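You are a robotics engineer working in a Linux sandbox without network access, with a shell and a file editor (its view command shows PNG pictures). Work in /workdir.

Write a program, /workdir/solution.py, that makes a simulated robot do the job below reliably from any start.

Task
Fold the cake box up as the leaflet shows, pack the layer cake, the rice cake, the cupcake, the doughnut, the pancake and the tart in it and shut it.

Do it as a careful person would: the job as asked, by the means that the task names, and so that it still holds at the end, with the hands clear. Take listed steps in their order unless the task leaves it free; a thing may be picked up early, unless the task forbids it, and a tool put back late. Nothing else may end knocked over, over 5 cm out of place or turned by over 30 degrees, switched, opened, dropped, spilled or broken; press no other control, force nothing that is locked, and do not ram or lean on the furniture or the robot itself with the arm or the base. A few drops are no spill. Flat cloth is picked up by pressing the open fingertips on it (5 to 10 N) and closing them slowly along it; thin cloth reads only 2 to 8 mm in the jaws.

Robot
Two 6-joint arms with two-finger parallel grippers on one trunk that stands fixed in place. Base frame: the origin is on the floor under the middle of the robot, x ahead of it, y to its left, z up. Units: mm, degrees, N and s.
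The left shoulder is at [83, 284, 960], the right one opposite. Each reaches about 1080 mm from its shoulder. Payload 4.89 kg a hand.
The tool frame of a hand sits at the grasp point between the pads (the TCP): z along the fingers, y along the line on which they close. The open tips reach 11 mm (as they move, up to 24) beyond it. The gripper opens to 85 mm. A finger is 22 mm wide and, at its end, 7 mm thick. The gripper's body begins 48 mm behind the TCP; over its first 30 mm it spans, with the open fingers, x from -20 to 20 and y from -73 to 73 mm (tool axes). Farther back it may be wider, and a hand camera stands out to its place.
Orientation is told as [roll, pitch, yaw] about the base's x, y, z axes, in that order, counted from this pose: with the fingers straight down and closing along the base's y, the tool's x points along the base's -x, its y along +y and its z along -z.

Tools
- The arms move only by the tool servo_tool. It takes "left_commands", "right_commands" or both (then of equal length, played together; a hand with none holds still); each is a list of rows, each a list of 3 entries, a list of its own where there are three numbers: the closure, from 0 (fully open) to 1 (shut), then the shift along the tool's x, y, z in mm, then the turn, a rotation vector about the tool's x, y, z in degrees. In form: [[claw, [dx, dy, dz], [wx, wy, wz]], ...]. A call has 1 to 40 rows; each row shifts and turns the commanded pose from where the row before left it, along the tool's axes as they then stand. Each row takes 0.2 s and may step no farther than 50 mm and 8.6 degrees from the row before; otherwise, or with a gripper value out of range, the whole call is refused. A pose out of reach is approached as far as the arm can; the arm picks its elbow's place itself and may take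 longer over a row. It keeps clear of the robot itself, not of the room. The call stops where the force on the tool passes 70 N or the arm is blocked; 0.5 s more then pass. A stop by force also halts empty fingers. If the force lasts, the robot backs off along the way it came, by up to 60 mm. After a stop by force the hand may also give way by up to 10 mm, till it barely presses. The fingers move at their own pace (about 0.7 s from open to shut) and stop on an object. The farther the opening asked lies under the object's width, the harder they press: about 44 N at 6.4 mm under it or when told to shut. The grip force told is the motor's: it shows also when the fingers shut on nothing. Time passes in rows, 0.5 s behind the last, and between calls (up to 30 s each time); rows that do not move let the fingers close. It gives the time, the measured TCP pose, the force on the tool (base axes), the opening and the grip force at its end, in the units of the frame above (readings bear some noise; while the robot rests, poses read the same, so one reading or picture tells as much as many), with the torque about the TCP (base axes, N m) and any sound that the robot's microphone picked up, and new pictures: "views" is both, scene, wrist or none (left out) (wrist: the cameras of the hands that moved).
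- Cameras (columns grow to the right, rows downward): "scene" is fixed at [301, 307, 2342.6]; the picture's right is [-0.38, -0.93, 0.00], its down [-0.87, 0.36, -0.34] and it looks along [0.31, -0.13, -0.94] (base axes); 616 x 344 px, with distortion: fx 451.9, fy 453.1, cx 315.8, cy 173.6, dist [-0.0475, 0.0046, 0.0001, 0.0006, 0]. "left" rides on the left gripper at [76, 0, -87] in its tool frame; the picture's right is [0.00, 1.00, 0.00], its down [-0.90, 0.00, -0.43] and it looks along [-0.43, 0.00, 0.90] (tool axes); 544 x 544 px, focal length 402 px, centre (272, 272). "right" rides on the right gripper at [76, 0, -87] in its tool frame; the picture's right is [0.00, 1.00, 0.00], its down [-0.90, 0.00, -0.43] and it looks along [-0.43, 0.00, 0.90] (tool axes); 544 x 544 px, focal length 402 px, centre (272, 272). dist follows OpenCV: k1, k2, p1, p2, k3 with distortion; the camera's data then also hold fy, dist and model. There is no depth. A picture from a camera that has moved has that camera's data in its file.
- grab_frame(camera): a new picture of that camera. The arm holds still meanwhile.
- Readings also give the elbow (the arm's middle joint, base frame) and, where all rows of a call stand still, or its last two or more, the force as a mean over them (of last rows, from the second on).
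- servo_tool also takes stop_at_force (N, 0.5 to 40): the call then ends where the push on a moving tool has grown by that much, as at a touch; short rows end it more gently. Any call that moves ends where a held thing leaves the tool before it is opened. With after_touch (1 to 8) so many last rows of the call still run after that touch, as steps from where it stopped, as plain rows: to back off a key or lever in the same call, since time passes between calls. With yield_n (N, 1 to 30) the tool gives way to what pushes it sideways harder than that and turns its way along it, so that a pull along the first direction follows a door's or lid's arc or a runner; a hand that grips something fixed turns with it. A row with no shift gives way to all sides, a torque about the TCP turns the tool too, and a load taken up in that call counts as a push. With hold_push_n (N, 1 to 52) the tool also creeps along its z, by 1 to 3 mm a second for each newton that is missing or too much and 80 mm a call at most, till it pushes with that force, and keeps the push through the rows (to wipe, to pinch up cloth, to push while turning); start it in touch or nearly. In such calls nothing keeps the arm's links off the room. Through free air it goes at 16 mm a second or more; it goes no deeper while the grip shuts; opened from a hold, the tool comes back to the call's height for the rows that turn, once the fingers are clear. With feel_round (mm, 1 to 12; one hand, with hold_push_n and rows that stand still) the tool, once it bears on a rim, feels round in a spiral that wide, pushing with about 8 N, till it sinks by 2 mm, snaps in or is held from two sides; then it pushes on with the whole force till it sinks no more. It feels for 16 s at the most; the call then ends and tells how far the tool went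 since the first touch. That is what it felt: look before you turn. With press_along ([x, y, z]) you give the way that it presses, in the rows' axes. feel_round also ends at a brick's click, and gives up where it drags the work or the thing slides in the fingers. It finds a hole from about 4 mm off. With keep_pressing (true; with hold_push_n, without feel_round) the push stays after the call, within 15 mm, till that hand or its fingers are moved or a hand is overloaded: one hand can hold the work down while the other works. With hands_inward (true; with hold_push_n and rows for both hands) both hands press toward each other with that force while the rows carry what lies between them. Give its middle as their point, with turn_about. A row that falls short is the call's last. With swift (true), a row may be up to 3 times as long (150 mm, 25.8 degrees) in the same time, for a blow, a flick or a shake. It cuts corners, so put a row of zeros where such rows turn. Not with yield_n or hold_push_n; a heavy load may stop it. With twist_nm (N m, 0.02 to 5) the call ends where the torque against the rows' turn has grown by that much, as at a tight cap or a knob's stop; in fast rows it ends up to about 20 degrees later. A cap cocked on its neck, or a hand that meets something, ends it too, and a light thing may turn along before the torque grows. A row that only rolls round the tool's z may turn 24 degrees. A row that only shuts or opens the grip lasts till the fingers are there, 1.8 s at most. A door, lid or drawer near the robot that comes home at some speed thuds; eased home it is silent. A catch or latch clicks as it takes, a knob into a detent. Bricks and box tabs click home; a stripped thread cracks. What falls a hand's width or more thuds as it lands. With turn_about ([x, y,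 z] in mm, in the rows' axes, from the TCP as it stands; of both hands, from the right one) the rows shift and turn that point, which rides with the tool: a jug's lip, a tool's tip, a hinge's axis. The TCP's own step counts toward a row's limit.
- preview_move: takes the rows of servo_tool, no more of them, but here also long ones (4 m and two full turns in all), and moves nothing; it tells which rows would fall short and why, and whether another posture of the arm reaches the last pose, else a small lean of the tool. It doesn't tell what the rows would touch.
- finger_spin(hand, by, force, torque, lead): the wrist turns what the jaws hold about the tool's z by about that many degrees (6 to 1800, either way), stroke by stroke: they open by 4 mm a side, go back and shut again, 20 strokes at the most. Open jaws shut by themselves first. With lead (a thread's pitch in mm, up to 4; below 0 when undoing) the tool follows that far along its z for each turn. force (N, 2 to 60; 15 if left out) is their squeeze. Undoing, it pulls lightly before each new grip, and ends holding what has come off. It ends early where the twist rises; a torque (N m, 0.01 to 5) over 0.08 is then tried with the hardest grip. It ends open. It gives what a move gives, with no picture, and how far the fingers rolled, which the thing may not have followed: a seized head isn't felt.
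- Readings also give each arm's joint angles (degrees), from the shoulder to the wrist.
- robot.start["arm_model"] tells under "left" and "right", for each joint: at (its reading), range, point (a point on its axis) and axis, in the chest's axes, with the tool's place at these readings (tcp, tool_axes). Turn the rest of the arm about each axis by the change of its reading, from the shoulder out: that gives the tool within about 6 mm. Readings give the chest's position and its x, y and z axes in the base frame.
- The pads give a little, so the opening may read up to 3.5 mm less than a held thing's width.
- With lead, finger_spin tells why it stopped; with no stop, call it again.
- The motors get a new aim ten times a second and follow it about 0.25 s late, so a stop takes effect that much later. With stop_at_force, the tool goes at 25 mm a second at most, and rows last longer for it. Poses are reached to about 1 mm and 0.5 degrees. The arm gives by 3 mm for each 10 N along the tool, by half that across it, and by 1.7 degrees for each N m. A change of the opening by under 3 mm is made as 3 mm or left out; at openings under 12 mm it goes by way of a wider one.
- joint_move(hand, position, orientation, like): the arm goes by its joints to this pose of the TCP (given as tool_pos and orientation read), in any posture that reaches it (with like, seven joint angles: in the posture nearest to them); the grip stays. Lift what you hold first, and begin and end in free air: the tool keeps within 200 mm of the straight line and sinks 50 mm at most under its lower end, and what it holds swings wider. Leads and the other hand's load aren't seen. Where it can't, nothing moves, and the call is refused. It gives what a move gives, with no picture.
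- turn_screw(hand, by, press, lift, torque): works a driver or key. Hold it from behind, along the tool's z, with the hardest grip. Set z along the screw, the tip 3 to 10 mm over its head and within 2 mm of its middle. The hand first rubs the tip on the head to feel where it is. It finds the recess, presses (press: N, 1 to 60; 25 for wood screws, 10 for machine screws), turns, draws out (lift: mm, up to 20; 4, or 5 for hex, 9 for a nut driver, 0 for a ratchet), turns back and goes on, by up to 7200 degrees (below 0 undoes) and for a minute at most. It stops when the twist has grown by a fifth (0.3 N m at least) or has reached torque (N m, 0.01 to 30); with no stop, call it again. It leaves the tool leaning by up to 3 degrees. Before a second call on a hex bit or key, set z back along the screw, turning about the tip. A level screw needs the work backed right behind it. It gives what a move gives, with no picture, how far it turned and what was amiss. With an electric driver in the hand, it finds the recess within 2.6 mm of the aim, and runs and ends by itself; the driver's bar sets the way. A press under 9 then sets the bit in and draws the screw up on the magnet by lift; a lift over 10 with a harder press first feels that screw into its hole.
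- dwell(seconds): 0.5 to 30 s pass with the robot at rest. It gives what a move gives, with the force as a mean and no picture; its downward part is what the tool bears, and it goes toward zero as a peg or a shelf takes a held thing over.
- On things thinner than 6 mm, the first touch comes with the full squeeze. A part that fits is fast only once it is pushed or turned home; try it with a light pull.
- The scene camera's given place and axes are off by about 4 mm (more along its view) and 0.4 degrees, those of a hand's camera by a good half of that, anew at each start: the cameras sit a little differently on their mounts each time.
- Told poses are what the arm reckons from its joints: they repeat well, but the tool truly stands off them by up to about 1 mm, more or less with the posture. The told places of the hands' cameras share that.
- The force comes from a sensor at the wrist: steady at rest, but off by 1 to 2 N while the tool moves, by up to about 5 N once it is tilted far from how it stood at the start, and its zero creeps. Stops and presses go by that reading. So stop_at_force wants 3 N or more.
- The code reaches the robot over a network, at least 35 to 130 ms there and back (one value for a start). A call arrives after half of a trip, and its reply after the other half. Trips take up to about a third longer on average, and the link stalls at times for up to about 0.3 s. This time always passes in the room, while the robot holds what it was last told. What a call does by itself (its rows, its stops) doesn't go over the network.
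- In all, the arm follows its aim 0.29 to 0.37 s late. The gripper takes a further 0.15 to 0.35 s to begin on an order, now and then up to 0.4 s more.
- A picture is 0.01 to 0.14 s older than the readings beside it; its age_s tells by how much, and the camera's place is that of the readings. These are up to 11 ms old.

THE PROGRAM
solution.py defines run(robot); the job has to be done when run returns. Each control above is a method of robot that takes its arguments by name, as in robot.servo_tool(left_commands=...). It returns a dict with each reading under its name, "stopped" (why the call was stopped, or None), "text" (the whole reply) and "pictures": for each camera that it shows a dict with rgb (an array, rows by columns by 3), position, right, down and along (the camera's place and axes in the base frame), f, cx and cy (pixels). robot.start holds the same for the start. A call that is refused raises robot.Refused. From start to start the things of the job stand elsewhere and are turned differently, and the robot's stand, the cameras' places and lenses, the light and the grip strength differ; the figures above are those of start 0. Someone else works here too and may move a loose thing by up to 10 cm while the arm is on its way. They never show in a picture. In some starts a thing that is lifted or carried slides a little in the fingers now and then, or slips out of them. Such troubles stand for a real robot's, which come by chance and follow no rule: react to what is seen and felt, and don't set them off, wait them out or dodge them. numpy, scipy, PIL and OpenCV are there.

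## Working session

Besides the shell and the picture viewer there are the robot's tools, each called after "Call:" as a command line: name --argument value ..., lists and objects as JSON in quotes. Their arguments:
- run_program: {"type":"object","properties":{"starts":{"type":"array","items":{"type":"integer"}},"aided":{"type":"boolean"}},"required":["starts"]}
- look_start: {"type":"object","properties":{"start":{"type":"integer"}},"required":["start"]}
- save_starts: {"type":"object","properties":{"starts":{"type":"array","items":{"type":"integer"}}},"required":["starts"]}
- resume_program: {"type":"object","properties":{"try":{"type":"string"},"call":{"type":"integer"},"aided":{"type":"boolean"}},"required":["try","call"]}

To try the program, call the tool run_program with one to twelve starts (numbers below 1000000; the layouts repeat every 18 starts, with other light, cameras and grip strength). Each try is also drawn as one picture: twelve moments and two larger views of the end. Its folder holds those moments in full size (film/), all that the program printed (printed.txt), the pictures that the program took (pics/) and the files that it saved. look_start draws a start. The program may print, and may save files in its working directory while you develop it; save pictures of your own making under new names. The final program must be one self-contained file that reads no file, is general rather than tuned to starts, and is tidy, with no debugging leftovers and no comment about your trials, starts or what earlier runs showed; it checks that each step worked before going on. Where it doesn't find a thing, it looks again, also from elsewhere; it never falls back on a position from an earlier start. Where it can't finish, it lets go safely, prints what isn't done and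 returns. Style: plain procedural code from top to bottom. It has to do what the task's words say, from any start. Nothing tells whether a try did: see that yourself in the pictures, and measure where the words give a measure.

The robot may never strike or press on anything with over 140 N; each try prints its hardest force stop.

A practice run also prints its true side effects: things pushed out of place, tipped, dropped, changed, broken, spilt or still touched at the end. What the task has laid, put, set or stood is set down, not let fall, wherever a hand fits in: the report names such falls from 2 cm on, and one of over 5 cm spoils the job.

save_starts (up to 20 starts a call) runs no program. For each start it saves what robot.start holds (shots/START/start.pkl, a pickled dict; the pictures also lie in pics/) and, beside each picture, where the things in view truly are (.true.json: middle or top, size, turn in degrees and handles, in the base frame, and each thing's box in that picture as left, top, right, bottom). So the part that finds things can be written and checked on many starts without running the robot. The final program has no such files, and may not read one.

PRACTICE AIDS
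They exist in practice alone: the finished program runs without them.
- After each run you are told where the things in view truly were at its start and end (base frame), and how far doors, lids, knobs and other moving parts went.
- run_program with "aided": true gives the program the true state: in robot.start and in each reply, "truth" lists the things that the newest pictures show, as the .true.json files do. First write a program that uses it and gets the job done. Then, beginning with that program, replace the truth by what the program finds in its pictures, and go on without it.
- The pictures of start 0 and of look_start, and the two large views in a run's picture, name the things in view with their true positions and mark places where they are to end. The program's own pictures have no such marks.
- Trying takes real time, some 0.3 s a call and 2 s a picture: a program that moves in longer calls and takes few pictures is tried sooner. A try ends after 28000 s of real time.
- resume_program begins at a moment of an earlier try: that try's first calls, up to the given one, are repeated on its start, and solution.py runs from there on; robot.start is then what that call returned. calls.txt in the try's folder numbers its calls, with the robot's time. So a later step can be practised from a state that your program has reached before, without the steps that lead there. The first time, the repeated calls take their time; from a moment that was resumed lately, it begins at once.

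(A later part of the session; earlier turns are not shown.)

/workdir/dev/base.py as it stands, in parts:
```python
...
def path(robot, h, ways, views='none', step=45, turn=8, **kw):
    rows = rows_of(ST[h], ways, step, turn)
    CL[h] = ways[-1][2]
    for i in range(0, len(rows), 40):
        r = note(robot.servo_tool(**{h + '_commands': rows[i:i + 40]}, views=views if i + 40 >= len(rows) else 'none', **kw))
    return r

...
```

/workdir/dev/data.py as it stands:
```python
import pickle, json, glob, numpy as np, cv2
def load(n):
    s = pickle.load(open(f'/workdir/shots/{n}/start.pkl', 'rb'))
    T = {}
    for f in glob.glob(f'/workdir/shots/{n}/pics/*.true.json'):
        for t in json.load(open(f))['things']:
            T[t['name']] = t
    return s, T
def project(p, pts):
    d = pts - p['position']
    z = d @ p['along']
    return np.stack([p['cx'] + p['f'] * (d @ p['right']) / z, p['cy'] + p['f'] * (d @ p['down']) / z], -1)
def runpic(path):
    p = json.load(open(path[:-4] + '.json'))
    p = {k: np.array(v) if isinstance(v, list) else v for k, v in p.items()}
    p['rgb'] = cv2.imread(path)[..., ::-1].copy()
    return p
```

```bash
cd /workdir; for n in 025 037 038 040; do echo "=== $n"; cut -c1-220 runs/${n}_start0/printed.txt | head -60; done
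```

```text
=== 025
    wall_top=59 lfe=90 inner_wall=121 front_wall=91 rbe=86 lbe=80 left_side=88 [([666.0, 5.0, 742.0], 2.0, 0)]
-87 L tip [ 75.4 -87.2  63.6] F [ 2.   1.  -0.2] gap 0.0 35.7 t 231.1
-84 L tip [ 75.  -84.6  52.8] F [ 1.9 -0.5  1.1] gap 0.0 35.6 t 234.4
-81 L tip [ 75.1 -81.5  54.6] F [ 1.5 -0.9  1.8] gap 0.0 34.8 t 237.7
-78 L tip [ 75.2 -78.5  55.6] F [ 1.4 -0.9  1.9] gap 0.0 34.9 t 240.9
-75 L tip [ 74.9 -74.8  53.6] F [ 0.3 -0.1  1.7] gap 0.0 33.3 t 244.1
-72 L tip [ 75.  -72.4  52.4] F [ 0.6 -1.   1.5] gap 0.0 35.3 t 247.6
-69 L tip [ 75.1 -68.2  48.6] F [ 0.9 -0.3  0.2] gap 0.0 35.8 t 251.5
press L tip [ 75.4 -75.8  53.6] F [ 0.1 -0.5  4.3] gap 0.0 35.1 t 254.6
    wall_top=60 lfe=90 inner_wall=120 front_wall=90 rfe=90 right_side=88 left_side=88 rbe=86 [([666.0, 5.0, 742.0], 2.0, 0)]
press L tip [ 75.6 -75.7  53.1] F [-2.2  1.4 13.6] gap 0.0 34.5 t 256.2
    wall_top=60 lfe=90 inner_wall=119 front_wall=90 rfe=90 right_side=88 left_side=88 rbe=86 [([666.0, 5.0, 742.0], 2.0, 0)]
press L tip [ 75.6 -75.4  52.9] F [-5.8  2.3 25.3] gap 0.0 34.0 t 257.9
    wall_top=60 lfe=90 inner_wall=119 front_wall=90 rfe=90 right_side=88 left_side=88 rbe=86 [([666.0, 5.0, 742.0], 2.0, 0)]
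press L tip [ 75.7 -75.5  52.7] F [-6.   2.2 36. ] gap 0.0 33.4 t 259.5
    wall_top=61 lfe=90 inner_wall=118 front_wall=90 rfe=90 right_side=88 left_side=88 rbe=86 [([666.0, 5.0, 742.0], 2.0, 0)]
   ! heard: click, click
 F tip [-35.  -78.8  23. ] F [ 1.   0.5 -0.4] gap 11.2 0.0 t 261.8
 L tip [ 76.1 -75.1  50.2] F [-3.9  2.8 30.5] gap 0.0 33.5 t 261.8
    wall_top=88 lfe=90 inner_wall=92 front_wall=89 rfe=90 right_side=89 left_side=89 rbe=86 [([666.0, 5.0, 742.0], 2.0, 0)]
 F tip [-34.6 -79.1  22.5] F [ 0.7  0.3 -0.2] gap 14.4 0.1 t 263.6
 L tip [ 76.2 -75.1  50. ] F [-3.5  2.7 30.1] gap 0.0 33.6 t 263.6
    wall_top=90 lfe=90 inner_wall=90 front_wall=89 rfe=90 right_side=89 left_side=89 rbe=86 [([667.0, 5.0, 742.0], 2.0, 0)]
   open wall_top=89 lfe=90 inner_wall=90 front_wall=89 rfe=90 right_side=89 left_side=89 rbe=86 [([666.0, 5.0, 742.0], 2.0, 0)]
=== 037
 L tip [ 0.6 61.5 56.5] F [1.3 2.2 2.6] gap 61.9 0.2 t 441.3
    front_wall=89 wall_top=89 back_wall=91 lid=56 lbe=96 rbe=93 lid_flap=48 llw=98 rlw=100 [([670.0, 1.0, 741.0], 2.0, 0)]
 L tip [ 0.7 60.2 52. ] F [1.6 1.5 2.8] gap 58.7 0.6 t 442.7
    front_wall=89 wall_top=89 back_wall=91 lid=66 lid_flap=48 lbe=96 rbe=93 llw=98 rlw=100 [([670.0, 1.0, 741.0], 2.0, 0)]
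    back_wall=91 lid=66 front_wall=89 wall_top=89 lbe=96 rbe=93 lid_flap=48 llw=98 rlw=100 [([670.0, 1.0, 741.0], 2.0, 0)]
48 F tip [  -0.4 -108.7   80.2] F [ 0.4 -0.1  0.2] gap 0.0 32.0 t 451.1
    lid_flap=48 back_wall=91 wall_top=89 lid=66 lbe=96 rbe=93 front_wall=89 llw=98 rlw=100 [([670.0, 1.0, 741.0], 2.0, 0)]
75 F tip [ -0.3 -98.4  66.2] F [ 1.  -2.4  0.3] gap 0.0 34.2 t 453.1
    lid_flap=70 back_wall=90 wall_top=89 lid=66 front_wall=89 lbe=96 rbe=93 llw=98 rlw=100 [([670.0, 1.0, 741.0], 2.0, 0)]
90 F tip [ -0.6 -90.9  67. ] F [ 0.1 -3.5 -0.2] gap 0.0 33.8 t 454.6
    lid_flap=82 wall_top=89 back_wall=90 lid=64 front_wall=89 lbe=96 rbe=93 llw=98 rlw=100 [([670.0, 1.0, 741.0], 2.0, 0)]
100 F tip [ -0.6 -84.5  68.5] F [ 1.5 -3.8  0.7] gap 0.0 34.1 t 456.0
    lid_flap=92 wall_top=89 back_wall=90 lid=62 front_wall=89 lbe=96 rbe=93 llw=98 rlw=100 [([670.0, 1.0, 741.0], 2.0, 0)]
106 F tip [ -1.2 -80.5  67.7] F [ 0.9 -3.4  0.1] gap 0.0 33.6 t 457.2
    lid_flap=98 wall_top=89 back_wall=90 lid=62 front_wall=89 lbe=96 rbe=93 llw=98 rlw=100 [([670.0, 1.0, 741.0], 2.0, 0)]
72 F tip [ -1.1 -83.6  65.5] F [ 0.1 -2.3 -1.6] gap 0.0 32.1 t 458.5
 L tip [ 1.1 60.  50. ] F [0.1 3.4 7.4] gap 59.0 2.2 t 458.5
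    wall_top=89 back_wall=91 lid=69 front_wall=89 lbe=96 rbe=93 llw=98 rlw=100 left_side=89 [([670.0, 1.0, 741.0], 2.0, 0)]
76 F tip [ -0.8 -84.3  58.1] F [ 0.2 -1.9  0.2] gap 0.0 35.0 t 459.9
 L tip [ 0.9 59.9 47.3] F [0.9 1.6 4. ] gap 58.7 0.6 t 459.9
    wall_top=89 back_wall=90 front_wall=89 lid=74 lbe=96 rbe=93 llw=98 rlw=100 left_side=89 [([670.0, 1.0, 741.0], 2.0, 0)]
80 F tip [  0.2 -83.   57.3] F [-0.2 -2.6 -0.2] gap 0.0 34.4 t 461.6
 L tip [ 0.6 59.1 47. ] F [1.7 2.4 7.4] gap 56.5 1.8 t 461.6
    wall_top=89 back_wall=89 front_wall=89 lid=78 lbe=96 rbe=93 llw=98 rlw=100 left_side=89 [([670.0, 1.0, 741.0], 2.0, 0)]
    lid_flap=95 wall_top=89 back_wall=89 front_wall=89 lid=79 left_side=89 right_side=89 [([670.0, 0.0, 741.0], 2.0, 0)]
=== 038
70 F tip [ -0.6 -58.1  70.3] F [ 0.1 -1.4  0.8] gap 0.0 33.3 t 468.2
    back_wall=87 wall_top=89 lid=87 front_wall=89 lbe=89 rbe=89 llw=98 rlw=99 left_side=89 [([670.0, -1.0, 741.0], 2.0, 0)]
60 F tip [ -0.6 -57.7  60.2] F [-0.1 -0.4  0.3] gap 0.0 34.0 t 471.2
    wall_top=89 back_wall=87 inner_wall=90 front_wall=89 lid=90 lbe=89 rbe=89 llw=98 rlw=99 [([670.0, -1.0, 741.0], 2.0, 0)]
54 F tip [ -0.4 -57.9  54.4] F [ 0.4 -0.2  0.9] gap 0.0 34.3 t 473.8
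    wall_top=89 back_wall=87 inner_wall=90 front_wall=89 lid=92 lbe=89 rbe=89 llw=98 [([670.0, -1.0, 741.0], 2.0, 0)]
50 F tip [ -0.5 -57.9  50.3] F [ 0.3 -0.7  0.5] gap 0.0 33.9 t 476.4
    wall_top=89 back_wall=88 inner_wall=90 front_wall=89 lid=94 lbe=90 rbe=90 llw=98 [([670.0, -1.0, 741.0], 2.0, 0)]
46 F tip [ -0.5 -57.9  47.3] F [-0.2 -0.5  3.7] gap 0.0 34.1 t 479.1
    wall_top=89 back_wall=88 inner_wall=90 front_wall=89 lid=95 lbe=90 rbe=90 llw=98 [([670.0, -1.0, 741.0], 2.0, 0)]
43 F tip [ -0.5 -57.9  47. ] F [-1.5 -0.1  8.5] gap 0.0 33.5 t 481.5
    wall_top=89 back_wall=88 inner_wall=90 front_wall=89 lid=95 lbe=90 rbe=90 llw=98 [([670.0, -1.0, 741.0], 2.0, 0)]
    wall_top=89 inner_wall=90 front_wall=89 lid=95 llw=98 rlw=99 left_side=90 right_side=90 [([670.0, -1.0, 741.0], 2.0, 0)]
48 F tip [ -0.4 -57.8  48.3] F [ 0.4 -0.7 -1. ] gap 0.0 31.9 t 485.6
    wall_top=89 inner_wall=90 front_wall=89 lid=95 llw=98 rlw=99 left_side=90 right_side=90 [([670.0, -1.0, 742.0], 2.0, 0)]
52 F tip [ -0.4 -57.8  52.2] F [-0.3 -0.7 -0.9] gap 0.0 31.6 t 488.2
    wall_top=89 inner_wall=90 front_wall=89 lid=95 llw=98 rlw=99 left_side=90 right_side=90 [([670.0, -1.0, 742.0], 2.0, 0)]
60 F tip [ -0.2 -57.8  59.5] F [ 0.3 -0.1 -1. ] gap 0.0 31.8 t 491.0
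    wall_top=89 inner_wall=90 front_wall=89 lid=95 llw=98 rlw=99 back_wall=88 left_side=90 [([670.0, -1.0, 742.0], 2.0, 0)]
100 F tip [ -0.8 -57.6 100.2] F [ 0.4 -0.5 -1.2] gap 0.0 32.3 t 496.0
    wall_top=89 inner_wall=90 front_wall=89 lid=95 back_wall=88 lbe=90 llw=98 rbe=90 [([670.0, -1.0, 742.0], 2.0, 0)]
    wall_top=89 inner_wall=90 front_wall=89 lid=95 back_wall=88 lbe=90 llw=98 rbe=90 [([670.0, -1.0, 742.0], 2.0, 0)]
    wall_top=89 inner_wall=90 front_wall=89 lid=95 back_wall=88 lbe=90 llw=98 rbe=90 [([670.0, -1.0, 742.0], 2.0, 0)]
    wall_top=89 inner_wall=90 front_wall=89 lid=95 back_wall=88 lbe=90 llw=98 rbe=90 [([670.0, -1.0, 742.0], 2.0, 0)]
=== 040
 F tip [ -0.8 -73.6  18.8] F [-0.1  6.6  6.8] gap 20.9 37.0 t 182.2
up F tip [ -0.7 -74.   18.8] F [ 2.7 10.2 -0.5] gap 20.5 36.3 t 183.6
    wall_top=97 inner_wall=63 front_wall=89 rfe=90 lbe=92 right_side=91 left_side=74 [([662.0, 19.0, 741.0], -5.0, 0)]
up F tip [ -0.5 -74.9  19.2] F [ 2.2 12.9 -6.5] gap 20.5 34.6 t 185.0
    wall_top=95 inner_wall=65 front_wall=89 rfe=90 lbe=92 right_side=91 left_side=74 [([662.0, 18.0, 741.0], -5.0, 0)]
up F tip [ -0.3 -80.1  21.4] F [ 1.1  3.9 -6.6] gap 11.5 17.5 t 187.2
    wall_top=70 inner_wall=107 front_wall=90 rfe=90 lbe=92 right_side=91 left_side=74 [([662.0, 17.0, 741.0], -5.0, 0)]
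up F tip [ -0.7 -81.2  21.5] F [  3.6   7.2 -11.3] gap 9.7 9.3 t 188.6
    wall_top=71 inner_wall=109 front_wall=90 rfe=90 lbe=92 right_side=91 left_side=74 [([662.0, 17.0, 741.0], -5.0, 0)]
mid F tip [-29.5 -81.7  24.4] F [16.5 -3.4 -4. ] gap 11.5 16.6 t 190.1
    wall_top=73 inner_wall=107 front_wall=90 rfe=90 right_side=91 lbe=92 left_side=74 [([651.0, 16.0, 741.0], -11.0, 0)]
down F tip [-29.7 -81.6  24.4] F [14.  -5.9  2.7] gap 11.5 17.1 t 191.5
    wall_top=74 inner_wall=107 front_wall=90 rfe=90 right_side=91 lbe=92 left_side=74 [([651.0, 16.0, 741.0], -11.0, 0)]
down F tip [-29.8 -81.6  24.3] F [12.2 -7.4  9.7] gap 11.5 17.2 t 192.9
    wall_top=74 inner_wall=106 front_wall=90 rfe=90 right_side=91 lbe=92 left_side=74 [([651.0, 16.0, 741.0], -12.0, 0)]
down F tip [-29.9 -81.4  24. ] F [11.6 -5.4 15.1] gap 11.5 17.2 t 194.3
    wall_top=77 inner_wall=103 front_wall=90 rfe=90 right_side=91 lbe=92 left_side=74 [([651.0, 16.0, 741.0], -12.0, 0)]
   ! heard: click, click
down F tip [-30.3 -81.1  22.2] F [ 6.9 -6.  19.9] gap 11.9 17.5 t 195.8
    wall_top=80 inner_wall=101 front_wall=90 rfe=90 right_side=91 lbe=92 left_side=74 [([651.0, 16.0, 741.0], -12.0, 0)]
 F tip [-30.4 -81.2  21.6] F [ 0.1 -0.6  0.2] gap 11.9 2.0 t 199.3
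    wall_top=81 inner_wall=100 front_wall=90 rfe=90 right_side=91 lbe=92 left_side=74 [([651.0, 16.0, 741.0], -12.0, 0)]
 F tip [-30.1 -81.5  22.2] F [ 0.3  0.3 -0.1] gap 14.4 0.1 t 201.1
    wall_top=81 inner_wall=98 front_wall=90 rfe=90 right_side=91 lbe=92 left_side=74 [([651.0, 16.0, 741.0], -12.0, 0)]
 F tip [-30.2 -81.   21.8] F [ 0.2  0.1 -0.2] gap 24.5 0.0 t 203.4
    wall_top=81 inner_wall=98 front_wall=90 rfe=90 right_side=91 lbe=92 left_side=74 [([651.0, 16.0, 741.0], -12.0, 0)]
```

```bash
cd /workdir; python3 dev/lay.py; python3 - <<'E'
import sys; sys.path.insert(0,'dev')
from data import *
for n in range(18):
    s,T=load(n)
    print(n, s['left_tool_pos'], s['left_orientation'], s['right_tool_pos'], s['right_orientation'], T['cake box']['centre'][2], s['pictures']['scene']['position'].round())
print(s.keys()); print(s['pictures']['left'].keys())
print(T['doughnut'], T['layer cake'], sep='\n')
E
```

```text
0 1 842.0 8.0 17.0 [(-182, -225), (421, 421)]
1 -1 784.0 -136.0 11.0 [(-343, -366), (240, 262)]
2 -1 838.0 -115.0 26.0 [(-357, -357), (211, 211)]
3 -1 738.0 48.0 4.0 [(-241, -279), (361, 413)]
4 -1 738.0 -53.0 9.0 [(-356, -356), (296, 296)]
5 1 788.0 -121.0 10.0 [(-382, -382), (213, 244)]
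6 -1 767.0 -5.0 -19.0 [(-346, -353), (311, 311)]
7 -1 763.0 -57.0 -21.0 [(-271, -271), (317, 392)]
8 -1 846.0 -41.0 24.0 [(-293, -293), (280, 284)]
9 -1 801.0 -7.0 22.0 [(-338, -338), (289, 297)]
10 1 794.0 93.0 23.0 [(-228, -228), (387, 463)]
11 1 819.0 -74.0 5.0 [(-340, -340), (226, 264)]
12 -1 768.0 -37.0 -1.0 [(-280, -280), (432, 432)]
13 -1 810.0 118.0 5.0 [(-225, -225), (472, 556)]
14 -1 818.0 -131.0 10.0 [(-348, -348), (229, 301)]
15 -1 772.0 -45.0 -19.0 [(-386, -386), (264, 264)]
16 1 822.0 -41.0 7.0 [(-253, -411), (348, 379)]
17 -1 831.0 -92.0 4.0 [(-386, -386), (314, 320)]
0 [601.7, 375.4, 1030.8] [0.0, 0.0, 0.0] [421.2, -574.5, 1097.7] [0.0, 0.0, 0.0] 741.0 [ 301.  307. 2343.]
1 [607.9, 320.4, 976.1] [0.0, 0.0, 0.1] [574.6, -203.8, 1079.4] [0.0, 0.0, 0.0] 741.0 [ 515.  239. 1772.]
2 [608.9, 412.3, 1023.4] [0.0, 0.0, 0.1] [609.0, -210.2, 1056.2] [0.0, -0.1, -0.1] 741.0 [ 761.  915. 1454.]
3 [645.8, 152.5, 1051.8] [0.0, 0.0, 0.0] [518.9, -211.2, 1019.9] [0.1, 0.1, 0.1] 741.0 [ 610.  130. 1909.]
4 [579.7, 325.2, 1030.1] [0.0, 0.0, 0.0] [560.5, -247.6, 1073.3] [0.0, 0.0, 0.0] 741.0 [ 424.  -47. 1913.]
5 [543.3, 137.8, 1033.4] [-0.1, 0.0, 0.2] [679.3, -411.0, 1061.3] [-0.1, 0.0, 0.0] 741.0 [ 548.   58. 1798.]
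6 [610.9, 229.6, 1014.2] [0.0, 0.0, 0.0] [497.6, -256.9, 1040.5] [0.0, 0.1, 0.0] 741.0 [ 506. -293. 1893.]
7 [668.2, 349.9, 1004.5] [0.0, 0.0, 0.0] [570.2, -311.8, 1053.4] [0.0, 0.0, 0.0] 741.0 [ 521. -117. 1886.]
8 [582.3, 231.2, 1031.9] [0.0, 0.0, 0.0] [698.8, -297.8, 984.8] [0.1, 0.0, -0.1] 741.0 [ 561. -193. 1899.]
9 [386.8, 618.5, 1039.4] [0.0, 0.0, 0.0] [532.0, -175.7, 1069.5] [-0.1, 0.0, 0.0] 741.0 [ 398.  369. 1926.]
10 [661.5, 297.6, 1067.4] [0.0, -0.1, 0.0] [523.2, -202.6, 1072.4] [0.1, 0.0, -0.1] 741.0 [ 666. -120. 1870.]
11 [629.9, 201.9, 1045.8] [0.0, 0.0, 0.0] [672.9, -316.7, 1081.3] [0.0, -0.1, 0.0] 741.0 [ 652.  253. 1912.]
12 [643.9, 164.5, 980.3] [0.0, -0.1, 0.0] [686.1, -399.3, 1028.0] [-0.1, 0.0, 0.0] 741.0 [ -10. 1539. 2235.]
13 [680.0, 256.9, 1057.7] [0.0, 0.0, 0.0] [534.4, -379.5, 979.4] [0.0, 0.1, 0.1] 741.0 [ 522. -277. 1890.]
14 [674.9, 350.8, 985.9] [0.0, 0.0, -0.1] [421.0, -578.9, 1110.2] [0.0, 0.0, 0.0] 741.0 [ 473.  -49. 2021.]
15 [675.4, 254.5, 987.1] [0.0, 0.0, 0.0] [728.0, -350.6, 1000.4] [-0.2, 0.0, 0.0] 741.0 [ 488.  255. 1815.]
16 [681.6, 369.5, 1025.7] [0.0, -0.1, 0.1] [697.0, -270.8, 1032.0] [0.0, 0.0, 0.0] 741.0 [ 588.   46. 1911.]
17 [641.7, 264.9, 1015.9] [0.0, 0.0, 0.0] [630.5, -293.7, 995.0] [0.0, 0.0, 0.1] 741.0 [ 543.  134. 1947.]
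dict_keys(['stopped', 'text', 'clock', 'left_tool_pos', 'left_orientation', 'left_wrist_force', 'left_moment', 'left_opening', 'left_gripper_force', 'left_joint angles', 'left_elbow', 'right_tool_pos', 'right_orientation', 'right_wrist_force', 'right_moment', 'right_opening', 'right_gripper_force', 'right_joint angles', 'right_elbow', 'chest position', 'chest axes', 'pictures', 'arm_model'])
dict_keys(['position', 'right', 'down', 'along', 'f', 'cx', 'cy', 'age_s', 'rgb'])
{'name': 'doughnut', 'centre': [869.0, -452.0, 760.0], 'size': [48.0, 46.0, 20.0], 'yaw': -179.0, 'tilt': 0, 'foot_top_z': [750.0, 770.0]}
{'name': 'layer cake', 'centre': [880.0, 560.0, 765.0], 'size': [44.0, 34.0, 31.0], 'yaw': 138.0, 'tilt': 0, 'foot_top_z': [750.0, 781.0], 'box': [511, 370, 544, 427]}
```

View /tmp/a.png

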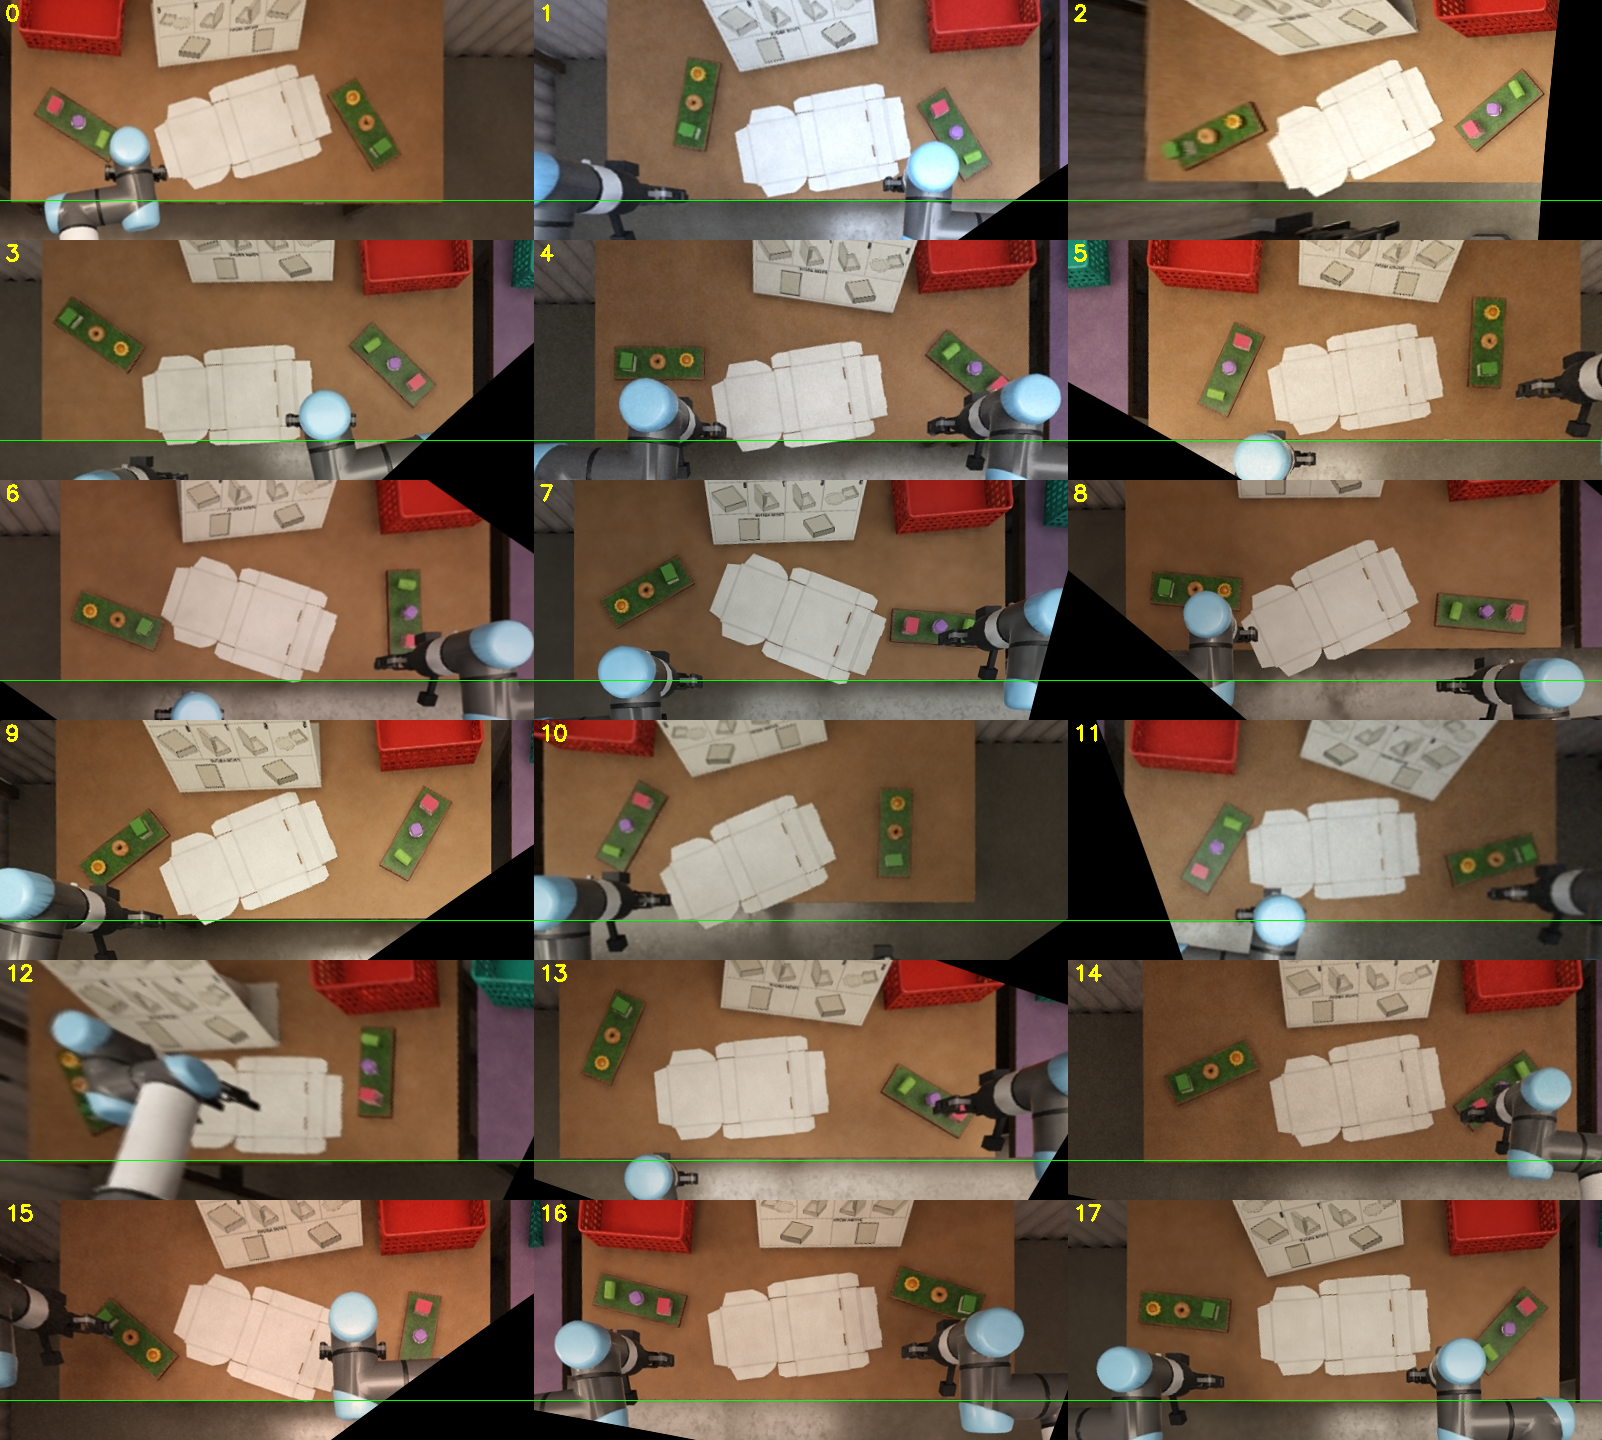

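```bash
cd /workdir; ls runs/039_start0/pics | head -50; python3 - <<'E'
import cv2,glob,numpy as np
fs=sorted(glob.glob('runs/039_start0/pics/*.png'))
fs=[f for f in fs if 'scene' not in f]
print(len(fs))
ims=[cv2.resize(cv2.imread(f),(272,272),interpolation=cv2.INTER_AREA) for f in fs][:20]
while len(ims)%5: ims.append(ims[0]*0)
cv2.imwrite('/tmp/a.png',np.vstack([np.hstack(ims[i:i+5]) for i in range(0,len(ims),5)]))
E
```

```text
000_left.json
000_left.png
000_right.json
000_right.png
000_scene.json
000_scene.png
001_left.json
001_left.png
002_left.json
002_left.png
023_left.json
023_left.png
027_left.json
027_left.png
028_left.json
028_left.png
050_left.json
050_left.png
053_left.json
053_left.png
055_left.json
055_left.png
076_left.json
076_left.png
079_right.json
079_right.png
081_right.json
081_right.png
101_right.json
101_right.png
105_right.json
105_right.png
106_right.json
106_right.png
126_right.json
126_right.png
129_right.json
129_right.png
130_right.json
130_right.png
149_right.json
149_right.png
20
```

View /tmp/a.png

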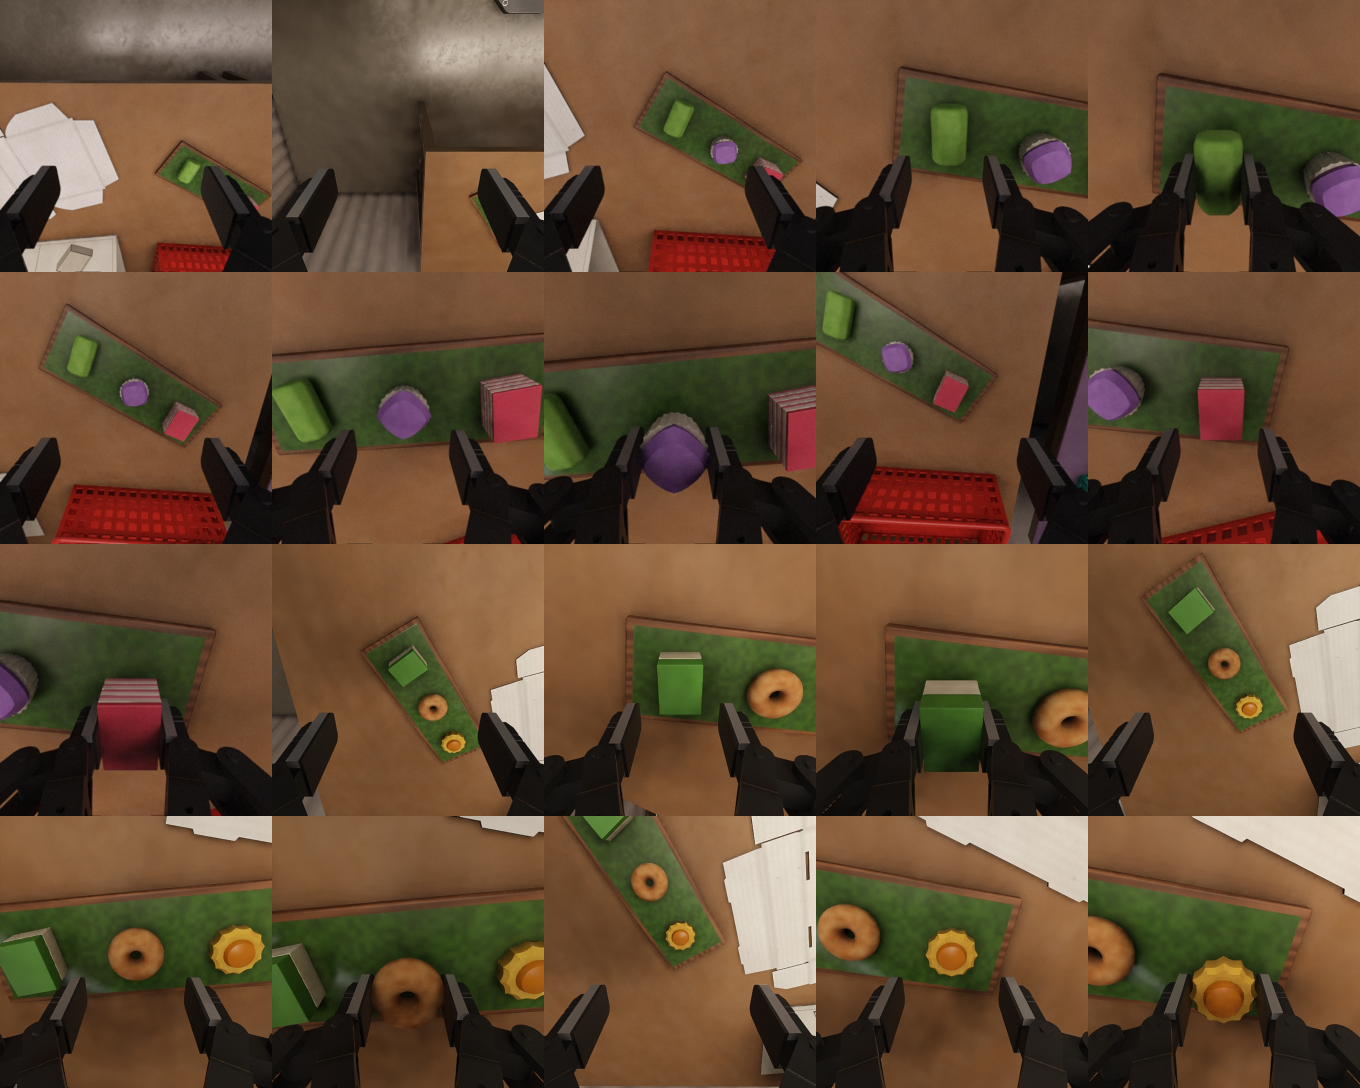

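Call:
save_starts --starts '[18,19,20,21,22,23,24,25,26,27,28,29,30,31,32,33,34,35,36,37]'

```text
shots/18: start.pkl, pics/000_scene.true.json, pics/000_right.true.json, pics/000_left.true.json
shots/19: start.pkl, pics/000_scene.true.json, pics/000_right.true.json, pics/000_left.true.json
shots/20: start.pkl, pics/000_scene.true.json, pics/000_right.true.json, pics/000_left.true.json
shots/21: start.pkl, pics/000_scene.true.json, pics/000_right.true.json, pics/000_left.true.json
shots/22: start.pkl, pics/000_scene.true.json, pics/000_right.true.json, pics/000_left.true.json
shots/23: start.pkl, pics/000_scene.true.json, pics/000_right.true.json, pics/000_left.true.json
shots/24: start.pkl, pics/000_scene.true.json, pics/000_right.true.json, pics/000_left.true.json
shots/25: start.pkl, pics/000_scene.true.json, pics/000_right.true.json, pics/000_left.true.json
shots/26: start.pkl, pics/000_scene.true.json, pics/000_right.true.json, pics/000_left.true.json
shots/27: start.pkl, pics/000_scene.true.json, pics/000_right.true.json, pics/000_left.true.json
shots/28: start.pkl, pics/000_scene.true.json, pics/000_right.true.json, pics/000_left.true.json
shots/29: start.pkl, pics/000_scene.true.json, pics/000_right.true.json, pics/000_left.true.json
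shots/30: start.pkl, pics/000_scene.true.json, pics/000_right.true.json, pics/000_left.true.json
shots/31: start.pkl, pics/000_scene.true.json, pics/000_right.true.json, pics/000_left.true.json
shots/32: start.pkl, pics/000_scene.true.json, pics/000_right.true.json, pics/000_left.true.json
shots/33: start.pkl, pics/000_scene.true.json, pics/000_right.true.json, pics/000_left.true.json
shots/34: start.pkl, pics/000_scene.true.json, pics/000_right.true.json, pics/000_left.true.json
shots/35: start.pkl, pics/000_scene.true.json, pics/000_right.true.json, pics/000_left.true.json
shots/36: start.pkl, pics/000_scene.true.json, pics/000_right.true.json, pics/000_left.true.json
shots/37: start.pkl, pics/000_scene.true.json, pics/000_right.true.json, pics/000_left.true.json
```

```bash
cd /workdir; cat runs/*/printed.txt | grep '!' | sed 's/[0-9.-]\+/N/g' | cut -c1-200 | sort | uniq -c | sort -rn | head -30; python3 - <<'E'
import pickle
s=pickle.load(open('shots/0/start.pkl','rb'))
print(s['arm_model']['left']['joints'] if 'joints' in s['arm_model']['left'] else s['arm_model']['left'])
E
```

```text
     24    ! stops so far: N, the hardest at N N
     21    ! stopped in row N (right hand): the held thing left the tool; the commanded pose is now the measured one
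      7    ! stopped in row N (right hand): the force on the tool changed by as much as was asked; the commanded pose now lies on the row's line, as far along as the tool got
      7    ! right hand out of reach, approached as far as the arm can: row N (row N: joint N at its end (N is at the shoulder); short by N mm and N degrees)
      4    ! stopped in row N (left hand): the held thing left the tool; the commanded pose is now the measured one
      2    ! heard: click, click
      1    ! taken
      1    ! stopped in row N (right hand): the force on the tool passed its limit at N N (the readings are from after the stop); the commanded pose is now the measured one
      1    ! stopped in row N (left hand): the force on the tool changed by as much as was asked; the commanded pose now lies on the row's line, as far along as the tool got
      1    ! right hand out of reach, approached as far as the arm can: row N (row N: the arm can't take that pose from this posture; short by N mm and N degrees)
      1    ! left hand out of reach, approached as far as the arm can: row N (row N: the arm would meet the other arm; short by N mm and N degrees)
{'at': [-9.56, 6.81, 0.0, 99.35, 106.13, 90.05, -9.51], 'range': [[-170.0, 170.0], [-95.0, 112.0], [0.0, 0.0], [2.0, 164.0], [-66.0, 273.0], [-170.0, 170.0], [-175.0, 175.0]], 'point': [[60.0, 420.0, 0.0], [82.9, 283.9, 0.0], [82.9, 283.9, 0.0], [110.8, 421.5, 422.0], [482.1, 484.0, 312.9], [503.2, 358.7, 312.9], [601.8, 375.4, 212.9]], 'axis': [[0.0, 0.0, -1.0], [-0.166, 0.9861, 0.0], [0.0, 0.0, 0.0], [-0.166, 0.9861, 0.0], [0.166, -0.9861, 0.0], [0.9861, 0.166, -0.0004], [0.0006, -0.0008, 1.0]], 'slides': [False, False, False, False, False, False, False], 'tcp': [601.7, 375.5, 70.8], 'tool_axes': [[-1.0, -0.0007, 0.0006], [-0.0007,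 1.0, 0.0008], [-0.0006, 0.0008, -1.0]]}
```

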